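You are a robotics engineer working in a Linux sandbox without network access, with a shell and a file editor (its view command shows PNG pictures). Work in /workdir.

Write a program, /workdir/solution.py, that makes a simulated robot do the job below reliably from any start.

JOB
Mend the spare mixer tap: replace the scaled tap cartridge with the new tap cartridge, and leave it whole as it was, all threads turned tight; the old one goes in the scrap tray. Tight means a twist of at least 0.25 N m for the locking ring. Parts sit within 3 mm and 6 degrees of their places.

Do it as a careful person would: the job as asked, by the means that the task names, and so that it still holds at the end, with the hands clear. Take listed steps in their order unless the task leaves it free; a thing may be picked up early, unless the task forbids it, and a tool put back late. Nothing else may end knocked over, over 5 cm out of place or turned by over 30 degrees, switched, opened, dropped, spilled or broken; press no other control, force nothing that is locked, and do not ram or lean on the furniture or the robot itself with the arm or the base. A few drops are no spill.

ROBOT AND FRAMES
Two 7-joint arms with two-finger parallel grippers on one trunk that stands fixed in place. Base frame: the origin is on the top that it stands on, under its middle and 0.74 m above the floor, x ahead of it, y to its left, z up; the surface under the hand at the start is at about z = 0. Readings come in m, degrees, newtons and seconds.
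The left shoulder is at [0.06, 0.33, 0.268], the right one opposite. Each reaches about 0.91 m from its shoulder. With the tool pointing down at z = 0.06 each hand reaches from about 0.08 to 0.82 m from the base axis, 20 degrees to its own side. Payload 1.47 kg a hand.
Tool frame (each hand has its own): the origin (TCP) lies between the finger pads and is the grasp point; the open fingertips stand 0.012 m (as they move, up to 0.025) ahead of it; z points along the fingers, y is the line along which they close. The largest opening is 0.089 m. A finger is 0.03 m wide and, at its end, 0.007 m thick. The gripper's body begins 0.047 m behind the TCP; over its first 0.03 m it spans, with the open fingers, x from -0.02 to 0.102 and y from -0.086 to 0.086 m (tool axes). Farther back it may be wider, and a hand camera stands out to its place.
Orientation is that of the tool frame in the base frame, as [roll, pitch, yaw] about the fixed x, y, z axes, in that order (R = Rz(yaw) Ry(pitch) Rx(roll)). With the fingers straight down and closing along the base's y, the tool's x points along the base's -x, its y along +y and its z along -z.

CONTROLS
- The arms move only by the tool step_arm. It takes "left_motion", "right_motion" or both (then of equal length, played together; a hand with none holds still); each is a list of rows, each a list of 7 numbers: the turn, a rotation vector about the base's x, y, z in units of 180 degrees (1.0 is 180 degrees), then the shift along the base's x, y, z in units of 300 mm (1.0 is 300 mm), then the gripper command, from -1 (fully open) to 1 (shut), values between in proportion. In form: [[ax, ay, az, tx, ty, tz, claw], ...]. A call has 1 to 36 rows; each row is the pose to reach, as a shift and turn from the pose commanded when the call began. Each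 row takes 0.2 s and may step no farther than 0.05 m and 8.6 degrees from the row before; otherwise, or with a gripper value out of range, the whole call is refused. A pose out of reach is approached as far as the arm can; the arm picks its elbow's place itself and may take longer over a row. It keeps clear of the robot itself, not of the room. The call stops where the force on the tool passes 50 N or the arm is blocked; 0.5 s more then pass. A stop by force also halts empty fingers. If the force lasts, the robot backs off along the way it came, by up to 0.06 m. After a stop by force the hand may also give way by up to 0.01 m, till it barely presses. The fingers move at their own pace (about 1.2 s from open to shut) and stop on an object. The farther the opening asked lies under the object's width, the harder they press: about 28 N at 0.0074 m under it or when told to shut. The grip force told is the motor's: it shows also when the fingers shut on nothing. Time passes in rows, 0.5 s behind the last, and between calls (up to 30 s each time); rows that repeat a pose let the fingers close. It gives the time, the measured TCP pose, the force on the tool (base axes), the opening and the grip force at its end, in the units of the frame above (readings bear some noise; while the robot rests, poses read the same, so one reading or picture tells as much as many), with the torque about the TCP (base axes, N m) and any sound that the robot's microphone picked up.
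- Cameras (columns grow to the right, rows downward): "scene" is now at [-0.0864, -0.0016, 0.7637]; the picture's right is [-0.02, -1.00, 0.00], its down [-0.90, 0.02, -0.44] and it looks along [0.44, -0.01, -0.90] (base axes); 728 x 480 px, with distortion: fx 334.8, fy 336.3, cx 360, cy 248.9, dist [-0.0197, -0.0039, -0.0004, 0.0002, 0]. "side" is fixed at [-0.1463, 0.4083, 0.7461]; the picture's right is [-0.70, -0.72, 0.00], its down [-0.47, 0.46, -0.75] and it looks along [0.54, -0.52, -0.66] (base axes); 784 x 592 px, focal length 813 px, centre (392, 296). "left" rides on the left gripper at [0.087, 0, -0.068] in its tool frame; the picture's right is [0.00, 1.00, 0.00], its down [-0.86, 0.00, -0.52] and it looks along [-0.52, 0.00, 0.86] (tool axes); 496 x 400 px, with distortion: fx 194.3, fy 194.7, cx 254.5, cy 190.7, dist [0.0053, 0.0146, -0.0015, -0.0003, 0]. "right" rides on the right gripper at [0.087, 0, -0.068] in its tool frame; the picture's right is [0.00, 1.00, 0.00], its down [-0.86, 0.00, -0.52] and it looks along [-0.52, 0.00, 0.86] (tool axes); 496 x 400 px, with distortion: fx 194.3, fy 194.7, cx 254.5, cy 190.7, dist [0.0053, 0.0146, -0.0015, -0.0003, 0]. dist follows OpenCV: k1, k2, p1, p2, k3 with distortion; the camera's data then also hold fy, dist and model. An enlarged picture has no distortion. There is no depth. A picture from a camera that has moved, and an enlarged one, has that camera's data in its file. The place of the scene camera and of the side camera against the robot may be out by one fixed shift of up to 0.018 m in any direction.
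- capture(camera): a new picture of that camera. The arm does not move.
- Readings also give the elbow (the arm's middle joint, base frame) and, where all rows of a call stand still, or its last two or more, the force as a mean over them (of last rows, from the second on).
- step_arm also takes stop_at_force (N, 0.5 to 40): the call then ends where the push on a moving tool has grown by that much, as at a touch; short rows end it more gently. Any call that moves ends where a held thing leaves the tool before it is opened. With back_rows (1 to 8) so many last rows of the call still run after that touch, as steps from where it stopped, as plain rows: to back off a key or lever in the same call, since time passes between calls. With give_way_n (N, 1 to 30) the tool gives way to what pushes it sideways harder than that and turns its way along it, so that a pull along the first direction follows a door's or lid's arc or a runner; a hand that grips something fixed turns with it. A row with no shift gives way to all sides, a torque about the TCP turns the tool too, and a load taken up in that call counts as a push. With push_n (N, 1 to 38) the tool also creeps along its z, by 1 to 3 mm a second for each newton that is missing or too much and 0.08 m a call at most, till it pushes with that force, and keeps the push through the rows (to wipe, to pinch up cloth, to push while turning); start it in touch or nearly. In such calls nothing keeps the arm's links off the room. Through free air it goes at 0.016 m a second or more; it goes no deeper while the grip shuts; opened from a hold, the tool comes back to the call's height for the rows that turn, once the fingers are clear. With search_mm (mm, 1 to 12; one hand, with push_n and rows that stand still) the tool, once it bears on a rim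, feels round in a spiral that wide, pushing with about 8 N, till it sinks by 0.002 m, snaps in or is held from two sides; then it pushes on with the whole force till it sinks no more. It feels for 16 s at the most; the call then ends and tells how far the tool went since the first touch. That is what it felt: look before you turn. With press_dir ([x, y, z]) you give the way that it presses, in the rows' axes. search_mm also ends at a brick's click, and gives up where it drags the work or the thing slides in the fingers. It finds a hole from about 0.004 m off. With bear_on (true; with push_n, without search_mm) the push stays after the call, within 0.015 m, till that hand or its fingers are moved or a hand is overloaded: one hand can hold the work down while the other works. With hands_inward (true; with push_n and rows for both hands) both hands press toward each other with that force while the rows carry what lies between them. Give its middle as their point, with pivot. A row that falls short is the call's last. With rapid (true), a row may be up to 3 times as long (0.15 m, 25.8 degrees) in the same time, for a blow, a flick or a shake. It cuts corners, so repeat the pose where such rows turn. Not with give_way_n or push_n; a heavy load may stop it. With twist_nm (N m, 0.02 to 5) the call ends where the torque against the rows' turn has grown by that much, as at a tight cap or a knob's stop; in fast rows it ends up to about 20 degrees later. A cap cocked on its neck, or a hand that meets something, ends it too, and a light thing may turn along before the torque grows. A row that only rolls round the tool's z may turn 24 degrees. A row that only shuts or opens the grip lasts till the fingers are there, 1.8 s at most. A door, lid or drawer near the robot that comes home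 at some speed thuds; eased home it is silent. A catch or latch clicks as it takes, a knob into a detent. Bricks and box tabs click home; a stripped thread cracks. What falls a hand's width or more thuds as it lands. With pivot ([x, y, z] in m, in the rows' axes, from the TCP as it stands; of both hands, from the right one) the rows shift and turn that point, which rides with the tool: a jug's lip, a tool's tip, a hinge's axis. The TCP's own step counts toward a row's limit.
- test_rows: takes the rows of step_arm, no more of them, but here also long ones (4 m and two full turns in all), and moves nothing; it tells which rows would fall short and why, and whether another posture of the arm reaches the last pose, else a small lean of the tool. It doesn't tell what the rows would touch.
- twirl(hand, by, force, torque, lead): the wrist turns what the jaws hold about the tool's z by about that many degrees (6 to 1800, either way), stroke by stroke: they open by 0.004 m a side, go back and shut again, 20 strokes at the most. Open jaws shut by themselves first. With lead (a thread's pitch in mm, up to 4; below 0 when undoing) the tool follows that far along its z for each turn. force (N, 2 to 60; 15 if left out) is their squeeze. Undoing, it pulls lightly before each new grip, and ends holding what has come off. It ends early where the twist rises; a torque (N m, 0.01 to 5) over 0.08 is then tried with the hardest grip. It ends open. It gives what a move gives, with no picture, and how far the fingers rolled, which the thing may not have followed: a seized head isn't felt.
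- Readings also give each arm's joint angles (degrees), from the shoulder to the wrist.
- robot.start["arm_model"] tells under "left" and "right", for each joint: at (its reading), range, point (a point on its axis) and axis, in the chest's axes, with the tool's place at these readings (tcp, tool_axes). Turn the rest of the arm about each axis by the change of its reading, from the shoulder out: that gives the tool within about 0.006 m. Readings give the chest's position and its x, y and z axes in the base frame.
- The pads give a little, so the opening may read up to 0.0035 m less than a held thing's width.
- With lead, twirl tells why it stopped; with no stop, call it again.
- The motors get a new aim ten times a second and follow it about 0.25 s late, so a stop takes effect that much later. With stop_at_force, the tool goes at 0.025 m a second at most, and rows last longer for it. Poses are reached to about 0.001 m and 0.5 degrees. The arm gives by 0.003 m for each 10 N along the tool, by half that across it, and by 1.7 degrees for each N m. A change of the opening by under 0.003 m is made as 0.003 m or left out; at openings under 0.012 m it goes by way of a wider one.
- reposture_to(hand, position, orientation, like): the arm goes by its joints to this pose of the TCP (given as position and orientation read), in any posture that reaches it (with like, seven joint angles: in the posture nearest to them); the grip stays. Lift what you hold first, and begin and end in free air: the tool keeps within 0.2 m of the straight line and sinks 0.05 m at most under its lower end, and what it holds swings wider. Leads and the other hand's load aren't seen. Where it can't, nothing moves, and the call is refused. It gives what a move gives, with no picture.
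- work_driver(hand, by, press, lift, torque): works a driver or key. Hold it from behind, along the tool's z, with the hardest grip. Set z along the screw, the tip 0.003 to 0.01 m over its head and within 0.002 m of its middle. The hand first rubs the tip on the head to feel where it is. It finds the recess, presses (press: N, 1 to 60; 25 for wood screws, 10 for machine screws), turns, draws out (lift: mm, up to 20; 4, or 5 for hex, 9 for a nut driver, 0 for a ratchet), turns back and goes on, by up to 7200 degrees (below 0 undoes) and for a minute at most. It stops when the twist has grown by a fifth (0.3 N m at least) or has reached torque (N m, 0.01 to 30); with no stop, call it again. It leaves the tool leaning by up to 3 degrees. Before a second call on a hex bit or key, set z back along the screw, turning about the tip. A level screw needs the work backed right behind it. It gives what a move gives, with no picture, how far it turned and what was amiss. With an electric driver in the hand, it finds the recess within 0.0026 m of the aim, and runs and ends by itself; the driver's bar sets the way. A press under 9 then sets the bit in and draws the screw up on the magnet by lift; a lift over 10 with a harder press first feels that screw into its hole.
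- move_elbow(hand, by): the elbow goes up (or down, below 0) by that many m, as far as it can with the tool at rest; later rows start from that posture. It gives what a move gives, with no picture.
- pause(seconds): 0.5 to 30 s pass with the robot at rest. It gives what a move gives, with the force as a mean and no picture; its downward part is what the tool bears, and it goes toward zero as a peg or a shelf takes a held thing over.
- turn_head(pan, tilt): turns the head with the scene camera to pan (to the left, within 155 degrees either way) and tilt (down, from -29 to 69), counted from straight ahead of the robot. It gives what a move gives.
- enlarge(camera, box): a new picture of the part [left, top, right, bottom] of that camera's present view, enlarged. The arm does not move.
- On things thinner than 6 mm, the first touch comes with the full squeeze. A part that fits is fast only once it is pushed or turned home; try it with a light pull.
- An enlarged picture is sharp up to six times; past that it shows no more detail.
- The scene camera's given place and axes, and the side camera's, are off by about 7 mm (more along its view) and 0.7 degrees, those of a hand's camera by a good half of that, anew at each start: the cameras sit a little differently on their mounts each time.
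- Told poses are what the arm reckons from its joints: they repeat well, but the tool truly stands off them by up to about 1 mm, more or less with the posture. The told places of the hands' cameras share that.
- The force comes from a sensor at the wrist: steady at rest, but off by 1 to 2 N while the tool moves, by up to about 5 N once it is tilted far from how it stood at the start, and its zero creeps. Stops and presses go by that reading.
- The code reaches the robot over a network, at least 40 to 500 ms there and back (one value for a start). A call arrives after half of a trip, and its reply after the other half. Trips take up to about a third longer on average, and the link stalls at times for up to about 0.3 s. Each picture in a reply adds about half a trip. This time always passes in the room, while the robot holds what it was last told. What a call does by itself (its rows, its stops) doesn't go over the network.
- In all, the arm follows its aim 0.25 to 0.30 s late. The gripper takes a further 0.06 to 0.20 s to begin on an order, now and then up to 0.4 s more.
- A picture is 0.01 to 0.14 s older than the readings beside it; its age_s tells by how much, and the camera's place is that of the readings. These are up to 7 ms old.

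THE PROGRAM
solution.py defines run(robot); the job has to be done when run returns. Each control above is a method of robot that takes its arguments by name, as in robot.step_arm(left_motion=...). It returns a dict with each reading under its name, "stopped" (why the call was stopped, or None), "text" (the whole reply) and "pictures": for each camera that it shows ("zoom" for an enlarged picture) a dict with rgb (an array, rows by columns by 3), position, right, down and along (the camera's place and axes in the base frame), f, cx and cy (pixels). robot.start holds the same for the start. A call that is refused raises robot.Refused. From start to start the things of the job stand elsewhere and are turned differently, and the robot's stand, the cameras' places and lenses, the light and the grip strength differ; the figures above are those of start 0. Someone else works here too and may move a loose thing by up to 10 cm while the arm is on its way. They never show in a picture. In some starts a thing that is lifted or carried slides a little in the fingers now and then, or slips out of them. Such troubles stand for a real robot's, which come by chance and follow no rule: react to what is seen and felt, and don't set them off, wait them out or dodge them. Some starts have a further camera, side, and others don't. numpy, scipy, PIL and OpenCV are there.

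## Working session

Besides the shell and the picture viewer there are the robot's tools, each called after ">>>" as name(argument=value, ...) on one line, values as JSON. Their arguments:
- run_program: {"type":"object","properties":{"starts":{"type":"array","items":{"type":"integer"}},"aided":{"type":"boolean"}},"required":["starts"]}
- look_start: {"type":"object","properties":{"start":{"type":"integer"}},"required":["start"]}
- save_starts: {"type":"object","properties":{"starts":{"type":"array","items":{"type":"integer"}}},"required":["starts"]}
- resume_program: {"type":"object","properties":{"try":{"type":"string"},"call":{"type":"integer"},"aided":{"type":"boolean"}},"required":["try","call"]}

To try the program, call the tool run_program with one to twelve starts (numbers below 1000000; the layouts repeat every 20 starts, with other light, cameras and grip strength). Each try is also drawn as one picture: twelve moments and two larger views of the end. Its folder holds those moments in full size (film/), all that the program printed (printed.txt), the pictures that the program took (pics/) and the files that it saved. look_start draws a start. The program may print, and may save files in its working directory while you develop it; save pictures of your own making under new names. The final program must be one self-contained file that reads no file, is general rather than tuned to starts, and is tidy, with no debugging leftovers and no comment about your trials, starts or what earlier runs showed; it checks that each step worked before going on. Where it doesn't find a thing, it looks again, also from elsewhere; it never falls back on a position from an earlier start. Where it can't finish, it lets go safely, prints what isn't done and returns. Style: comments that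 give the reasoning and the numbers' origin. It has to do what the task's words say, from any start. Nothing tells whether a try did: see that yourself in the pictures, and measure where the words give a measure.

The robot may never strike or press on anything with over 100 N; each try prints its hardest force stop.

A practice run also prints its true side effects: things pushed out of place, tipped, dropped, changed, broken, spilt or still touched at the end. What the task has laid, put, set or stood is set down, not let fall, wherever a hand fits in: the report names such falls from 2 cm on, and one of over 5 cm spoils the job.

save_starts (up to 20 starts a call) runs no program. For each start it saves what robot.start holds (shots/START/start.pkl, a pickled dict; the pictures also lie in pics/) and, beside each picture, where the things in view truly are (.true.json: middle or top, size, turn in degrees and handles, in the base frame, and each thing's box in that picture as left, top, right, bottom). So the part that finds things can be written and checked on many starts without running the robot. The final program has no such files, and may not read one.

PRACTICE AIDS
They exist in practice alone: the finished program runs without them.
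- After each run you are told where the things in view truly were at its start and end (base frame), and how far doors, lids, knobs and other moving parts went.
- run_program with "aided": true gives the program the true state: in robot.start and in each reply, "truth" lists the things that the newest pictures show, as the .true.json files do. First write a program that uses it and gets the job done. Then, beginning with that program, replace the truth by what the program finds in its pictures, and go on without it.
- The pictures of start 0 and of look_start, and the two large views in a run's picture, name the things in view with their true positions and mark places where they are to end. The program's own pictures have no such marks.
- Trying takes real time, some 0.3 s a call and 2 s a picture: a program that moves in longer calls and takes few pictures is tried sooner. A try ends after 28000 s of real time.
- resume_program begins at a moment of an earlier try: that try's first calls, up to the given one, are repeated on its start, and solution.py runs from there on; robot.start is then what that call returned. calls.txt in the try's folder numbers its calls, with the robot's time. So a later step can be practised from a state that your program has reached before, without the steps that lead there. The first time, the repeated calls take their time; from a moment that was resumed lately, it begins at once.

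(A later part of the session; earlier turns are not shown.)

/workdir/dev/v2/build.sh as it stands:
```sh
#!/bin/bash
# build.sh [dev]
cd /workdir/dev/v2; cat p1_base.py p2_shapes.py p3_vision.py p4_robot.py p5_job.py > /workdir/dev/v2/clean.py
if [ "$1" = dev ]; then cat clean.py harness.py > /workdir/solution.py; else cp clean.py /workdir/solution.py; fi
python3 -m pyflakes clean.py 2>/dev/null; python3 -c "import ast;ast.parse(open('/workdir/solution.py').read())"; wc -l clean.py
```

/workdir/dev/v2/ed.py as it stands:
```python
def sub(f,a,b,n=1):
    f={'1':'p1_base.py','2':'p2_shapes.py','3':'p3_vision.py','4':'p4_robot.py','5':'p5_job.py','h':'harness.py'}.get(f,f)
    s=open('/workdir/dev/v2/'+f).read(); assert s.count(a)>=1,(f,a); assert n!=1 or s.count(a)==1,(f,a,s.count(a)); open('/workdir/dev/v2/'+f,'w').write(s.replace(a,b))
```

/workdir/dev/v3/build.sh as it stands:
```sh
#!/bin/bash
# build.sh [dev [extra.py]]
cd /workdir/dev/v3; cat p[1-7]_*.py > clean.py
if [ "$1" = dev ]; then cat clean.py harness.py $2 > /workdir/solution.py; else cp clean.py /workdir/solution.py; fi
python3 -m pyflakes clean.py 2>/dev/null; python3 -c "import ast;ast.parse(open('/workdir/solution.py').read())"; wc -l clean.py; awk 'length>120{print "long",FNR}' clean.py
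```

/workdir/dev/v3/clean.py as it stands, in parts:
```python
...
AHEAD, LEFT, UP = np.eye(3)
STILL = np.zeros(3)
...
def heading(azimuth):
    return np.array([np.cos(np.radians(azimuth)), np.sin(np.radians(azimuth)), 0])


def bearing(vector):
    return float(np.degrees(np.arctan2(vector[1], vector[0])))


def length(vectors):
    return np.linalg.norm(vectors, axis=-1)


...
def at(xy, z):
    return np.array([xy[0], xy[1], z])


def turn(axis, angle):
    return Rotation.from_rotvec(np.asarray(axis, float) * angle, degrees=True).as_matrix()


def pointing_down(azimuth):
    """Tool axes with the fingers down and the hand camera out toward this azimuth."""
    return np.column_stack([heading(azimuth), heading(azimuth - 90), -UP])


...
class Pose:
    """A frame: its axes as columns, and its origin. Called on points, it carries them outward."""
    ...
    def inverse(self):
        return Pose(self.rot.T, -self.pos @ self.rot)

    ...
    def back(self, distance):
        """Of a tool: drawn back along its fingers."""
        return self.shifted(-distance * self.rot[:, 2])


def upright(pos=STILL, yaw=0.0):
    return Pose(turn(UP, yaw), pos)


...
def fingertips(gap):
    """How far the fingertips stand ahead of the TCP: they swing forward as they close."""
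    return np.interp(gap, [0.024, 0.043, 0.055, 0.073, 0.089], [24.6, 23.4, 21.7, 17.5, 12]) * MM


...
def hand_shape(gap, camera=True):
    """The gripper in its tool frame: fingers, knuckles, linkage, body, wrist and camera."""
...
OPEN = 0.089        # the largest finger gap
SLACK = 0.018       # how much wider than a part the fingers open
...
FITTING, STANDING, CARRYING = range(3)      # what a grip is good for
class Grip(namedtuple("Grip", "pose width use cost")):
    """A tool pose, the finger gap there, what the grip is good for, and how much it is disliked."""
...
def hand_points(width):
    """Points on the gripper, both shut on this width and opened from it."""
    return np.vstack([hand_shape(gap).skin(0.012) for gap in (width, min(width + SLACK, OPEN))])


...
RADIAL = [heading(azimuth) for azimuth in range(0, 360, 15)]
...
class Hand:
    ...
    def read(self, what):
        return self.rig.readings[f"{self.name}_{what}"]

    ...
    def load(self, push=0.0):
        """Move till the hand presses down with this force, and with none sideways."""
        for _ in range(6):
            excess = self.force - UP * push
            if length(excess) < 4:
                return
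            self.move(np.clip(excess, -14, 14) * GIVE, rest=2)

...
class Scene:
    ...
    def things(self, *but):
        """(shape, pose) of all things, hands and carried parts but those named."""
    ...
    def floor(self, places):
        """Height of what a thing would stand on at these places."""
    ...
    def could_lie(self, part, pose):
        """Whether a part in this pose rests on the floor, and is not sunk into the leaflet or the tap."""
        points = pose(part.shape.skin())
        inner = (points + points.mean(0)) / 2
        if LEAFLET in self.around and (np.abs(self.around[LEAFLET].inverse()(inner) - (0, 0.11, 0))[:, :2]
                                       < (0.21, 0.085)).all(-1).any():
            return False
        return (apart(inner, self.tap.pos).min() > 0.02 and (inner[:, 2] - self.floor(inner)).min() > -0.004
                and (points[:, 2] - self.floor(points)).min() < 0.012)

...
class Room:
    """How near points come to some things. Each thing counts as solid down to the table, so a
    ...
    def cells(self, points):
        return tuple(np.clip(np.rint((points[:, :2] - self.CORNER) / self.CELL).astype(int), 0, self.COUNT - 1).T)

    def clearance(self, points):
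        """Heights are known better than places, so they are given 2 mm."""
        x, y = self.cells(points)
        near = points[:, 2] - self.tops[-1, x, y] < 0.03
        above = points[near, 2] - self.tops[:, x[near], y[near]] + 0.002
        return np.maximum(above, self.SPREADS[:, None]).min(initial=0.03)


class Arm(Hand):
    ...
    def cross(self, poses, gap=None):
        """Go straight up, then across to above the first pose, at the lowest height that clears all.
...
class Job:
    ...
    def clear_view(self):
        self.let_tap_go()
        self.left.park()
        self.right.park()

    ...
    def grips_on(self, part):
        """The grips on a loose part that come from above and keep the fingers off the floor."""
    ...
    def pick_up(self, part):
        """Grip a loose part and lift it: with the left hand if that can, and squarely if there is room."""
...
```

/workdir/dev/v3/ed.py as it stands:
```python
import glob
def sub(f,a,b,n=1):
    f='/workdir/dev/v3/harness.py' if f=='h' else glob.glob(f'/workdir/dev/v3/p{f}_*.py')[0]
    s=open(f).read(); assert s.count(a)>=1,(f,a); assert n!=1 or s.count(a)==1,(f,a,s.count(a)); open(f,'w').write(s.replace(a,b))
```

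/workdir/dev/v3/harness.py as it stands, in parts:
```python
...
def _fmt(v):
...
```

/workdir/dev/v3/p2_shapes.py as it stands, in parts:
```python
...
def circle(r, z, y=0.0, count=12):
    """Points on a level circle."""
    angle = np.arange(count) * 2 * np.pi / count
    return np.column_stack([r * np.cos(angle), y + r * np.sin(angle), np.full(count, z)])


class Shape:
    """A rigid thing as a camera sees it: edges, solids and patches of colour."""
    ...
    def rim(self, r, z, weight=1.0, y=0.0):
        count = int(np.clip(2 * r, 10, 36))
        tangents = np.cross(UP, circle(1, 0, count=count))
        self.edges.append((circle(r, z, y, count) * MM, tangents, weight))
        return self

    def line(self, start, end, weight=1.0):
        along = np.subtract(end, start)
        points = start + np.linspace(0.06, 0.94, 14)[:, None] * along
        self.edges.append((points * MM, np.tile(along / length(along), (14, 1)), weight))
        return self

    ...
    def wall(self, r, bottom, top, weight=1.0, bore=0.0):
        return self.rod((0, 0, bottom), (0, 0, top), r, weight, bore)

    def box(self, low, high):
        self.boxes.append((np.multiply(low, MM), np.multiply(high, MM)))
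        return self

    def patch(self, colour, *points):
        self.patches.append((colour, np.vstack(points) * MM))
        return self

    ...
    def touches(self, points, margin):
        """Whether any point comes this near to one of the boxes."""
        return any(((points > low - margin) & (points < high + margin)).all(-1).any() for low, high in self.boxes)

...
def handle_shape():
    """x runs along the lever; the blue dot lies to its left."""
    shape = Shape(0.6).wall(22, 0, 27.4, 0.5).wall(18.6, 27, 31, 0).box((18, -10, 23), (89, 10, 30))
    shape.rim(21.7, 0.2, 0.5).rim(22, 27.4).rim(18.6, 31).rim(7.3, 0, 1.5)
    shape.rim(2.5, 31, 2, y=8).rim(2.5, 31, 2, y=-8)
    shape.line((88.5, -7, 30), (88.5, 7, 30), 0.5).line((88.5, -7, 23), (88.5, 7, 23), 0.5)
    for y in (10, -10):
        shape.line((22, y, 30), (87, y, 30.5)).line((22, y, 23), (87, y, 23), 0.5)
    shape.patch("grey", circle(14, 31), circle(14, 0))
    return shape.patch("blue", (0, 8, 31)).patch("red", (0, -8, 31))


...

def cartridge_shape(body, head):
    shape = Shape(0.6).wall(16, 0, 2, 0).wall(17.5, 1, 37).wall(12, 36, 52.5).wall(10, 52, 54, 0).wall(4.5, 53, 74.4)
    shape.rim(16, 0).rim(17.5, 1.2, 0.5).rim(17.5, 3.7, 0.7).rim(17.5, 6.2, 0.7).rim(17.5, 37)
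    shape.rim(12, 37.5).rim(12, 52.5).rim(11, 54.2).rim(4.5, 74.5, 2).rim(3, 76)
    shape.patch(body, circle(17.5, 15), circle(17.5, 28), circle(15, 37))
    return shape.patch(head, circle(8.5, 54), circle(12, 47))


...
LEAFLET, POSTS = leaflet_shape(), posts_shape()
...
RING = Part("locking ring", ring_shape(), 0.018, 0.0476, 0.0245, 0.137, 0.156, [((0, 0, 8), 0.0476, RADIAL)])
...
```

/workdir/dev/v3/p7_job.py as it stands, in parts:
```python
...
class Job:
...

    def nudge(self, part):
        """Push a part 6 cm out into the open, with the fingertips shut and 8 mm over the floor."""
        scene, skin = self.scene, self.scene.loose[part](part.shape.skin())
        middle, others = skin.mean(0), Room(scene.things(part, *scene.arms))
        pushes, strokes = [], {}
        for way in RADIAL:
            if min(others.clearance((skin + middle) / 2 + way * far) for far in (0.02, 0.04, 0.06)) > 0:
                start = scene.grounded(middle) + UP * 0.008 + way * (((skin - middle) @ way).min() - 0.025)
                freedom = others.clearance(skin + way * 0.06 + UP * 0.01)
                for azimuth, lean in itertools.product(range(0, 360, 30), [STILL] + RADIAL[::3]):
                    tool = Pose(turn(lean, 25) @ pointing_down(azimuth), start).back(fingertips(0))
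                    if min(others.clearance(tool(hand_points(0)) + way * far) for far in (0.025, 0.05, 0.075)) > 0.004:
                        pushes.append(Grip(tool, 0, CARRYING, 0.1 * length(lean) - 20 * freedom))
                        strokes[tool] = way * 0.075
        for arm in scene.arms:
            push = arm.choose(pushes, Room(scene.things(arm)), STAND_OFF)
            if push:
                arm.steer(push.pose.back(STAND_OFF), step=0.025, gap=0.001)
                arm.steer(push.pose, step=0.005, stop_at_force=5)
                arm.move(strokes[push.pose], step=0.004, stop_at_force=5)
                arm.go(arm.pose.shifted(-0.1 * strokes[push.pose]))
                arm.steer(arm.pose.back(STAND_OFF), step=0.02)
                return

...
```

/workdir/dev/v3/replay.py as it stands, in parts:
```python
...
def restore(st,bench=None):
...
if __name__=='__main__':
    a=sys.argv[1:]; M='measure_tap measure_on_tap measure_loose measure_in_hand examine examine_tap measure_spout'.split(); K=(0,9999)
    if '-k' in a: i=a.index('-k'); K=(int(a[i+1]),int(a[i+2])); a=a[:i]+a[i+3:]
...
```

View /workdir/pics/a.png

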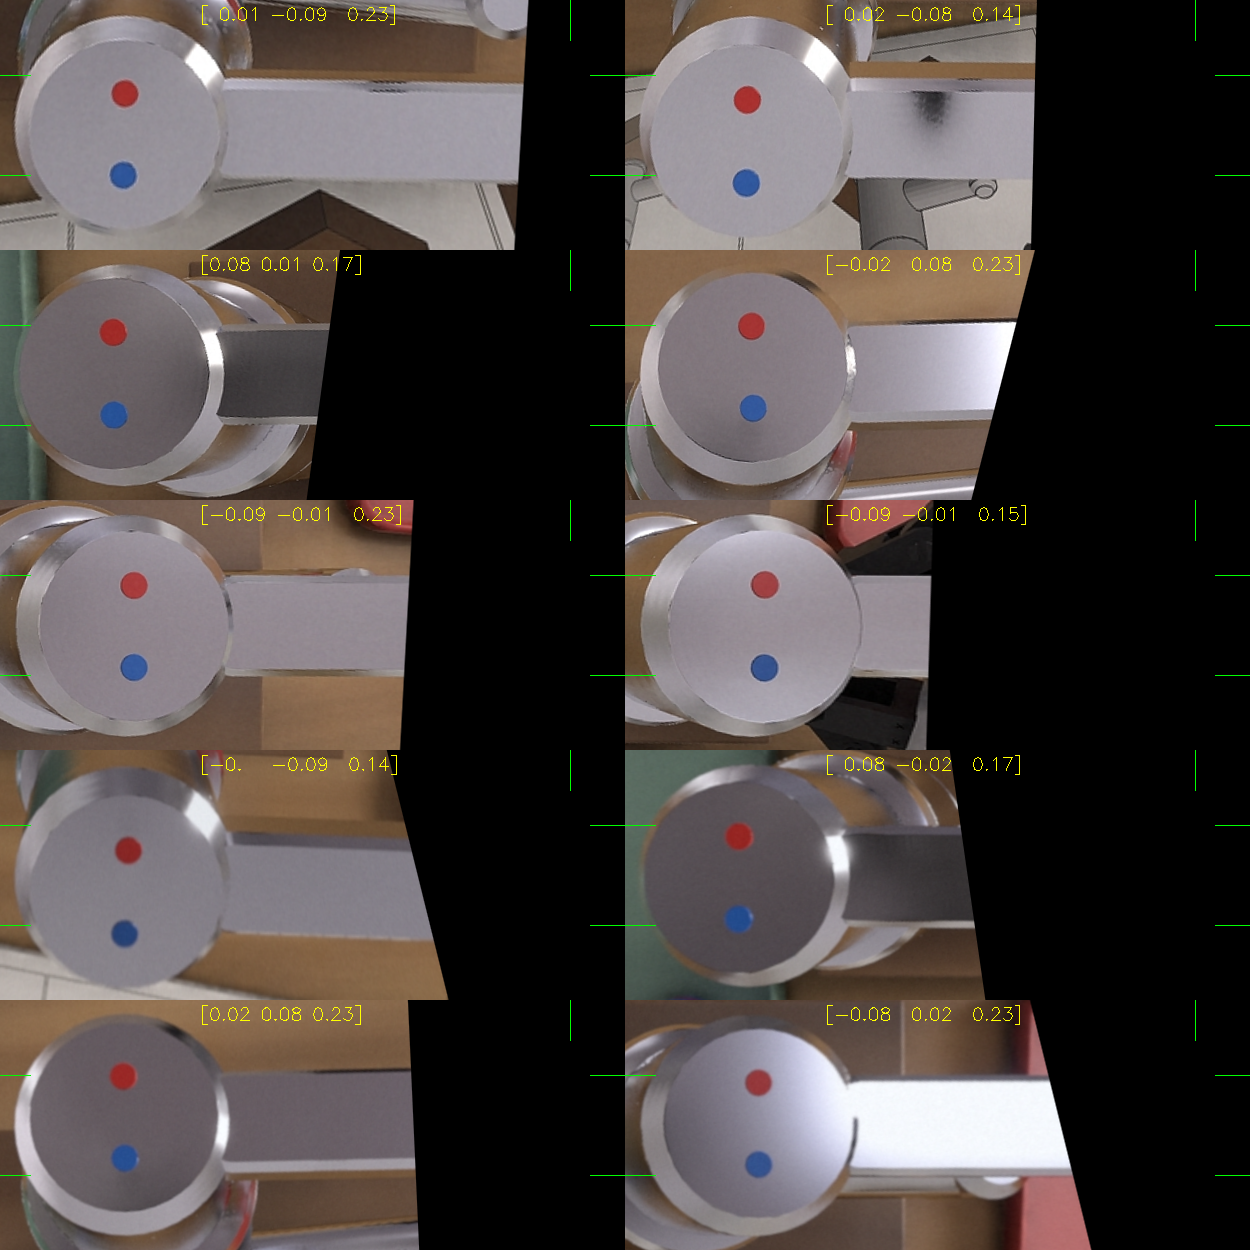

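```bash
cd /workdir/dev/v3; python3 - <<'E'
from ed import sub
s=open('p2_shapes.py').read()
a=s.index('    shape = Shape(0.6).wall(22, 0, 27.4'); b=s.index('    shape.patch("grey", circle(14, 31)')
s=s[:a]+'''    shape = Shape(0.6).wall(22, 0, 27.4, 0.5).wall(18.6, 27, 31, 0)
    shape.rim(21.7, 0.2, 0.5).rim(22, 27.4).rim(18.6, 31).rim(7.3, 0, 1.5)
    shape.rim(2.5, 31, 2, y=8).rim(2.5, 31, 2, y=-8)
    for half, tip, levels in ((10, 89, (23, 28.4)), (8.5, 87.5, (21.4, 30))):      # the lever is chamfered
        shape.box((18, -half, levels[0]), (tip, half, levels[1]))
        for z in levels:
            shape.line((22, half, z), (86, half, z), 0.7).line((22, -half, z), (86, -half, z), 0.7)
            shape.line((tip, -6, z), (tip, 6, z), 0.3)
'''+s[b:]
open('p2_shapes.py','w').write(s)
sub('5','''        if LEAFLET in self.around and (np.abs(self.around[LEAFLET].inverse()(inner) - (0, 0.11, 0))[:, :2]
                                       < (0.21, 0.085)).all(-1).any():
''','''        if LEAFLET in self.around and LEAFLET.touches(self.around[LEAFLET].inverse()(inner), 0):
''')
E
./build.sh dev drops.py; python3 replay.py 025_start3 -k 110 153 > /tmp/r3.txt & (python3 replay.py 025_start3 -k 153 230) > /tmp/r0.txt; wait; cat /tmp/r3.txt /tmp/r0.txt | sed 's/measure_//; s/cartridge//; s/_start//; s/| old (.*) s=\(....\) | new/| \1 |/'
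cat > t.py <<'E'
exec(open('/workdir/dev/v3/replay.py').read().split("if __name__=='__main__':\n    a=")[0])
import glob
for f in sorted(glob.glob('/workdir/runs/025_start3/state04[0-6]*.pkl')):
    st=pickle.load(open(f,'rb'))
    if 'RING' not in st['loose']: continue
    job=restore(st); job.clear_view(); t=time.time(); print(f[-8:],_fmt(job.scene.loose[RING]),len(job.grips_on(RING)))
    try: job.pick_up(RING); print(' ->',job.left.held and _fmt(job.left.grip),job.right.held and _fmt(job.right.grip))
    except Mishap as e: print(e)
    print(time.time()-t)
E
python3 t.py; grep -A8 nudge /tmp/mock/log.txt | cut -c1-150 | head -30
```

```text
1909 clean.py
3 112 spout  | 0.73 | (317.5,180.3,0.0|-82.0,0.0) s=0.67 |  0.3s
3 119 on_tap tap handle | 0.94 | (317.4,180.3,165.9|-82.4,0.0) s=0.77 | err [-0.2, 0.1, -0.6] tilt 0.0 1.5s
3 147 examine_tap tap handle | 0.20 | (305.2,167.2,162.4|72.4,3.2) s=0.19 | err [74.0, 42.6, 134.5] tilt -136.8 10.8s
3 152 examine tap handle | 0.45 | (382.4,215.6,16.4|84.7,66.1) s=0.25 | err [157.6, 92.1, -23.3] tilt -73.9 23.7s
3 153 examine tap handle | 0.45 | (422.7,252.1,33.0|-122.1,123.2) s=0.30 | err [161.8, 74.6, 11.2] tilt -16.8 22.8s
3 154 examine tap handle | 0.62 | (207.5,165.6,35.2|-32.6,140.5) s=0.64 | err [0.2, -1.3, 0.0] tilt -0.5 22.8s
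3 154 examine tap handle | 0.62 | (207.5,165.6,35.2|-32.6,140.5) s=0.64 | err [0.2, -1.3, 0.0] tilt -0.5 23.8s
3 168 loose tap handle | 0.82 | (206.8,166.6,35.2|-30.1,144.7) s=0.67 | err [0.2, 0.6, -2.9] tilt 3.7 0.6s
3 173 in_hand tap handle | 0.91 | (206.0,166.9,253.1|-32.4,140.2) s=0.85 | err [-1.2, 0.3, -0.0] tilt 0.2 0.6s
3 181 in_hand tap handle | 0.82 | (349.1,7.8,363.5|161.0,84.1) s=0.78 | err [0.0, 0.6, -0.9] tilt 1.1 0.6s
3 211 loose tap handle | 0.89 | (439.5,-150.7,0.0|-59.9,0.0) s=0.89 | err [0.3, -0.6, -0.5] tilt 0.0 0.5s
3 218 in_hand tap handle | 0.81 | (439.3,-150.7,224.3|-60.2,0.1) s=0.80 | err [-0.0, -0.8, -0.3] tilt 0.1 0.7s
3 224 in_hand tap handle | 0.88 | (470.3,440.2,-0.1|29.6,0.4) s=0.88 | err [0.5, -0.2, -0.8] tilt 0.4 0.7s
3 227 loose tap handle | 0.90 | (470.0,439.4,0.0|30.1,0.0) s=0.89 | err [-0.0, 0.2, -0.5] tilt 0.0 0.5s
0414.pkl (394.7,222.5,30.5|-88.2,112.8) 141
the locking ring lay where no hand could grip it
5.229697942733765
0416.pkl (394.7,222.5,30.5|-88.2,112.8) 141
the locking ring lay where no hand could grip it
2.827759265899658
0431.pkl (395.0,222.8,29.0|-88.7,113.0) 117
 -> None <(398.8,225.0,43.2|-179.7,169.1) w=48 use=2 c=3.00>
2.134178638458252
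0433.pkl (395.0,222.8,29.0|-88.7,113.0) 117
 -> None <(398.8,225.0,43.2|-179.7,169.1) w=48 use=2 c=3.00>
2.1422948837280273
0448.pkl (394.8,223.0,29.0|-83.5,112.8) 118
 -> None <(398.5,225.6,43.2|179.4,167.8) w=48 use=2 c=3.01>
2.2059202194213867
0450.pkl (394.8,223.0,29.0|-83.5,112.8) 118
 -> None <(398.5,225.6,43.2|179.4,167.8) w=48 use=2 c=3.01>
2.1799378395080566
0465.pkl (374.2,208.1,19.3|95.0,85.7) 22
the locking ring lay where no hand could grip it
2.6274378299713135
0467.pkl (374.2,208.1,19.3|95.0,85.7) 22
the locking ring lay where no hand could grip it
2.675649404525757
  2 nudge(locking ring)
    2 l.choose([],Room,0.065)
    2 r.choose([],Room,0.065)
  !! 2 Mishap: the locking ring lay where no hand could grip it | at (330.0,450.0,360.0|-86.0,180.0) gap 0.0656
2 let_tap_go()
2 pick_up(locking ring)
  2 let_tap_go()
  2 l.choose([141],Room,0.065)
  2 r.choose([141],Room,0.065)
  2 nudge(locking ring)
    2 l.choose([],Room,0.065)
    2 r.choose([],Room,0.065)
  !! 2 Mishap: the locking ring lay where no hand could grip it | at (330.7,449.1,360.8|-85.9,179.8) gap 0.0654
2 let_tap_go()
. 3 l (394.6,222.3,330.0|-117.5,179.6) F=[0.0, 0.0, 0.0] T=0.00 g=0.0656 t=0.0 q=[78, -39, -45, 127, -27, 83, -99]
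# 3 step_arm ['']
. 4 l (330.0,450.0,360.0|-86.0,180.0) F=[0.0, 0.0, 0.0] T=0.00 g=0.0656 t=0.0 q=[78, -39, -45, 127, -27, 83, -110]
# 4 step_arm ['']
--
  36 nudge(locking ring)
    36 l.choose([],Room,0.065)
    36 r.choose([],Room,0.065)
  !! 36 Mishap: the locking ring lay where no hand could grip it | at (330.0,450.0,360.0|-86.0,180.0) gap 0.0656
36 let_tap_go()
36 pick_up(locking ring)
  36 let_tap_go()
  36 l.choose([22],Room,0.065)
  36 r.choose([22],Room,0.065)
  36 nudge(locking ring)
    36 l.choose([],Room,0.065)
```

```bash
cd /workdir/dev/v3; python3 - <<'E'
from ed import sub
s=open('p7_job.py').read()
a=s.index('    def nudge(self'); b=s.index('        for arm in scene.arms:\n            push')
s=s[:a]+'''    def nudge(self, part):
        """Push a part 5 cm out into the open, with the fingertips shut and 8 mm over the floor."""
        scene, skin = self.scene, self.scene.loose[part](part.shape.skin())
        middle, others = scene.loose[part](UP * part.height / 2), Room(scene.things(part, *scene.arms))
        pushes, strokes = [], {}
        for way, aside in itertools.product(RADIAL, (0, 0.008, -0.008)):
            if others.clearance(np.linspace(middle, middle + 0.05 * way, 10)) > 0.004:
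                behind = middle + way * (((skin - middle) @ way).min() - 0.025) + np.cross(UP, way) * aside
                start = at(behind, scene.floor(np.array([middle, behind, middle + 0.03 * way])).max() + 0.008)
                cost = 10 * abs(aside) - 20 * others.clearance(skin + 0.05 * way + 0.01 * UP)
                for azimuth, lean in itertools.product(range(0, 360, 90), [STILL] + RADIAL[::6]):
                    rot = upright(yaw=bearing(way)).rot @ turn(lean, 20) @ pointing_down(azimuth)
                    tool = Pose(rot, start).back(fingertips(0))
                    if all(others.clearance(tool(hand_points(0)) + far * way) > 0.003 for far in (0.075, 0.04, 0)):
                        pushes.append(Grip(tool, 0, CARRYING, cost + 0.1 * length(lean)))
                        strokes[tool] = 0.075 * way
'''+s[b:]
open('p7_job.py','w').write(s)
E
./build.sh dev drops.py
cat > t.py <<'E'
exec(open('/workdir/dev/v3/replay.py').read().split("if __name__=='__main__':\n    a=")[0])
for f in ('414','431','465'):
    st=pickle.load(open(f'/workdir/runs/025_start3/state0{f}.pkl','rb'))
    job=restore(st); job.clear_view(); t=time.time(); job.nudge(RING); print(time.time()-t)
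E
python3 t.py; grep -A14 nudge /tmp/mock/log.txt | grep -v '#'| cut -c1-150 | head -50
```

```text
1911 clean.py
0.5361225605010986
0.4668610095977783
0.43430590629577637
2 nudge(locking ring)
  2 l.choose([],Room,0.065)
  2 r.choose([],Room,0.065)
2 let_tap_go()
. 3 l (394.6,222.3,330.0|-117.5,179.6) F=[0.0, 0.0, 0.0] T=0.00 g=0.0656 t=0.0 q=[78, -39, -45, 127, -27, 83, -99]
. 4 l (330.0,450.0,360.0|-86.0,180.0) F=[0.0, 0.0, 0.0] T=0.00 g=0.0656 t=0.0 q=[78, -39, -45, 127, -27, 83, -110]
4 nudge(locking ring)
  4 l.choose([],Room,0.065)
  4 r.choose([],Room,0.065)
4 let_tap_go()
. 5 l (394.6,222.7,330.0|-117.5,179.6) F=[0.0, 0.0, 0.0] T=0.00 g=0.0656 t=0.0 q=[74, -37, -42, 128, -24, 82, -99]
. 6 l (330.0,450.0,360.0|-86.0,180.0) F=[0.0, 0.0, 0.0] T=0.00 g=0.0656 t=0.0 q=[74, -37, -42, 128, -24, 82, -110]
6 nudge(locking ring)
  6 l.choose([],Room,0.065)
  6 r.choose([],Room,0.065)
```

```bash
cd /workdir/dev/v3; cat > t.py <<'E'
exec(open('/workdir/dev/v3/replay.py').read().split("if __name__=='__main__':\n    a=")[0])
st=pickle.load(open(f'/workdir/runs/025_start3/state0414.pkl','rb'))
job=restore(st); sc=job.scene; part=RING
print(_fmt(sc.tap),_fmt(sc.around[LEAFLET]),{p.name:_fmt(q) for p,q in sc.loose.items()})
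room=Room(sc.things(part,*sc.arms)); im=cv2.applyColorMap(np.clip(room.tops[0]*1200+20,0,255).astype(np.uint8),cv2.COLORMAP_JET)
x,y=room.cells(sc.loose[part](part.shape.skin())); im[x,y]=255
cv2.imwrite('/workdir/pics/a.png',cv2.resize(im[170:290,290:430][::-1,::-1],None,fx=5,fy=5,interpolation=0))
middle=sc.loose[part](UP*part.height/2)
print([(int(bearing(w)),round(room.clearance(np.linspace(middle,middle+.05*w,10)),4)) for w in RADIAL])
E
python3 t.py
```

```text
(315.4,180.3,0.0|-80.1,0.0) (419.6,125.2,0.0|-91.5,0.0) {'new cartridge': '(400.8,379.3,-0.0|-120.0,0.0)', 'tap handle': '(470.0,439.4,0.0|29.8,0.0)', 'dome cover': '(409.4,509.4,0.0|30.0,0.0)', 'locking ring': '(394.7,222.5,30.5|-88.2,112.8)'}
[(0, np.float64(0.0)), (14, np.float64(0.0025)), (29, np.float64(0.0062)), (45, np.float64(0.0125)), (59, np.float64(0.015)), (75, np.float64(0.015)), (90, np.float64(0.015)), (105, np.float64(0.0125)), (119, np.float64(0.0025)), (135, np.float64(0.0)), (150, np.float64(0.0)), (165, np.float64(0.0)), (180, np.float64(0.0)), (-165, np.float64(0.0)), (-149, np.float64(0.0)), (-135, np.float64(0.0)), (-120, np.float64(0.0)), (-105, np.float64(0.0)), (-90, np.float64(0.01)), (-75, np.float64(0.015)), (-59, np.float64(0.015)), (-45, np.float64(0.0075)), (-30, np.float64(0.005)), (-14, np.float64(0.0))]
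```

View /workdir/pics/a.png

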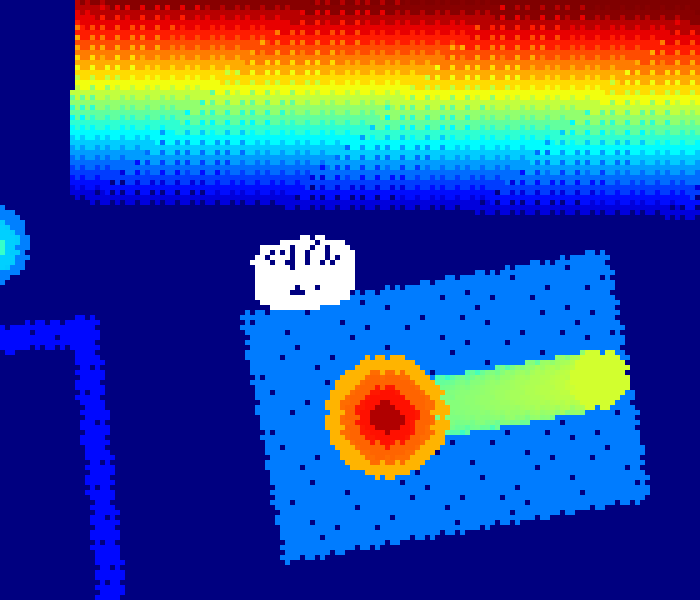

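```bash
cd /workdir/dev/v3; cat >> t.py <<'E'
skin=sc.loose[part](part.shape.skin())
for az in (90,105):
  way=heading(az)
  for aside in (0,-0.008):
    behind = middle + way * (((skin - middle) @ way).min() - 0.025) + np.cross(UP, way) * aside
    start = at(behind, sc.floor(np.array([middle, behind, middle + 0.03 * way])).max() + 0.008)
    for azimuth in (0,90,180):
        tool=Pose(upright(yaw=az).rot@pointing_down(azimuth),start).back(fingertips(0))
        out=[]
        for far in (0,.04,.075):
            pts=tool(hand_points(0))+far*way; c=np.array([room.clearance(p[None]) for p in pts]); out.append((round(float(c.min()),4),(hand_points(0)[c.argmin()]*1000).round().tolist()))
        print(az,aside,azimuth,out)
E
python3 t.py | tail -12
```

```text
90 0 0 [(0.0, [-15.0, -9.0, 2.0]), (0.0, [-15.0, -14.0, 7.0]), (0.0, [-15.0, -18.0, 2.0])]
90 0 90 [(0.0, [15.0, 0.0, 2.0]), (0.0, [15.0, 9.0, 2.0]), (0.0025, [15.0, -18.0, 2.0])]
90 0 180 [(0.0, [-15.0, 9.0, 2.0]), (0.0, [15.0, 14.0, 7.0]), (0.0, [15.0, 18.0, 2.0])]
90 -0.008 0 [(0.0, [-15.0, -14.0, 7.0]), (0.0, [-20.0, -52.0, -85.0]), (0.005, [-15.0, -23.0, -2.0])]
90 -0.008 90 [(0.0, [15.0, 7.0, 7.0]), (0.0, [59.0, -20.0, -97.0]), (0.01, [-15.0, -18.0, 25.0])]
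90 -0.008 180 [(0.0, [15.0, 14.0, 7.0]), (0.0, [20.0, 52.0, -85.0]), (0.005, [15.0, 23.0, -2.0])]
105 0 0 [(0.0, [24.0, -49.0, -85.0]), (0.0, [15.0, -14.0, 7.0]), (0.0, [-5.0, -14.0, 7.0])]
105 0 90 [(0.0, [107.0, 20.0, -97.0]), (0.0, [15.0, 0.0, 2.0]), (0.0, [15.0, 0.0, 2.0])]
105 0 180 [(0.0, [-23.0, 49.0, -96.0]), (0.0, [-15.0, 14.0, 7.0]), (0.0, [-5.0, 14.0, 7.0])]
105 -0.008 0 [(0.0, [-20.0, 52.0, -45.0]), (0.0, [15.0, -23.0, 7.0]), (0.0, [-5.0, -23.0, 7.0])]
105 -0.008 90 [(0.0, [-15.0, -9.0, 25.0]), (0.0, [107.0, -20.0, -97.0]), (0.0, [83.0, -20.0, -97.0])]
105 -0.008 180 [(0.0, [20.0, -52.0, -45.0]), (0.0, [-15.0, 23.0, 7.0]), (0.0, [-5.0, 23.0, 7.0])]
```

```bash
cd /workdir/dev/v3; python3 - <<'E'
from ed import sub
sub('2','''    """Points on the gripper, both shut on this width and opened from it."""
    return np.vstack([hand_shape(gap).skin(0.012) for gap in (width, min(width + SLACK, OPEN))])''','''    """Points on the gripper, both shut on this width and, unless that is nil, opened from it."""
    return np.vstack([hand_shape(gap).skin(0.012) for gap in (width, width and min(width + SLACK, OPEN))])''')
sub('7','turn(lean, 20) @','turn(lean, 10) @')
sub('7','[STILL] + RADIAL[::6]','[STILL] + RADIAL[::6] + [2.5 * LEFT]')
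E
./build.sh dev drops.py
cat > t.py <<'E'
exec(open('/workdir/dev/v3/replay.py').read().split("if __name__=='__main__':\n    a=")[0])
for f in ('414','431','465'):
    st=pickle.load(open(f'/workdir/runs/025_start3/state0{f}.pkl','rb'))
    job=restore(st); job.clear_view(); t=time.time(); job.nudge(RING); print(time.time()-t)
E
python3 t.py; grep -A14 nudge /tmp/mock/log.txt | grep -v '#'| cut -c1-150 | head -50
```

```text
1911 clean.py
0.6260168552398682
0.551781415939331
0.4808206558227539
2 nudge(locking ring)
  2 l.choose([<(380.1,276.2,32.2|-75.0,170.0) w=0 use=2 c=0.03>,<(381.2,272.0,32.6|105.0,180.0) w=0 use=2 c=-0.07>,<(380.1,276.2,32.2|105.0,170.0) w=0
    . 4 l (355.6,361.0,305.0|9.5,180.0) F=[0.0, 0.0, 0.0] T=0.00 g=0.018 t=0.0 q=[79, -40, -46, 128, -28, 84, 3]
    . 5 l (381.2,272.0,250.0|105.0,180.0) F=[0.0, 0.0, 0.0] T=0.00 g=0.018 t=0.0 q=[79, -40, -46, 128, -28, 84, 115]
    -> <(381.2,272.0,32.6|105.0,180.0) w=0 use=2 c=-0.07>
  . 6 l (381.2,272.0,97.6|105.0,180.0) F=[0.0, 0.0, 0.0] T=0.00 g=0.001 t=0.0 q=[79, -40, -46, 128, -28, 84, 115]
  . 7 l (381.2,272.0,32.6|105.0,180.0) F=[0.0, 0.0, 0.0] T=0.00 g=0.001 t=0.0 q=[79, -40, -46, 128, -28, 84, 115]
  . 8 l (400.6,199.6,32.6|105.0,180.0) F=[0.0, 0.0, 0.0] T=0.00 g=0.001 t=0.0 q=[79, -40, -46, 128, -28, 84, 126]
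  . 9 l (398.7,206.8,32.6|105.0,180.0) F=[0.0, 0.0, 0.0] T=0.00 g=0.001 t=0.0 q=[79, -40, -46, 128, -28, 84, 125]
--
12 nudge(locking ring)
  12 l.choose([5],Room,0.065)
    . 14 l (381.6,272.4,250.0|-75.0,180.0) F=[0.0, 0.0, 0.0] T=0.00 g=0.018 t=0.0 q=[78, -39, -45, 127, -27, 83, -65]
    -> <(381.6,272.4,32.6|-75.0,180.0) w=0 use=2 c=-0.07>
  . 15 l (381.6,272.4,97.6|-75.0,180.0) F=[0.0, 0.0, 0.0] T=0.00 g=0.001 t=0.0 q=[78, -39, -45, 127, -27, 83, -65]
  . 16 l (381.6,272.4,32.6|-75.0,180.0) F=[0.0, 0.0, 0.0] T=0.00 g=0.001 t=0.0 q=[78, -39, -45, 127, -27, 83, -65]
  . 17 l (401.0,199.9,32.6|-75.0,180.0) F=[0.0, 0.0, 0.0] T=0.00 g=0.001 t=0.0 q=[78, -39, -45, 127, -27, 83, -54]
  . 18 l (399.1,207.2,32.6|-75.0,180.0) F=[0.0, 0.0, 0.0] T=0.00 g=0.001 t=0.0 q=[78, -39, -45, 127, -27, 83, -55]
  . 19 l (399.1,207.2,97.6|-75.0,180.0) F=[0.0, 0.0, 0.0] T=0.00 g=0.001 t=0.0 q=[78, -39, -45, 127, -27, 83, -55]
--
21 nudge(locking ring)
  21 l.choose([],Room,0.065)
  21 r.choose([],Room,0.065)
```

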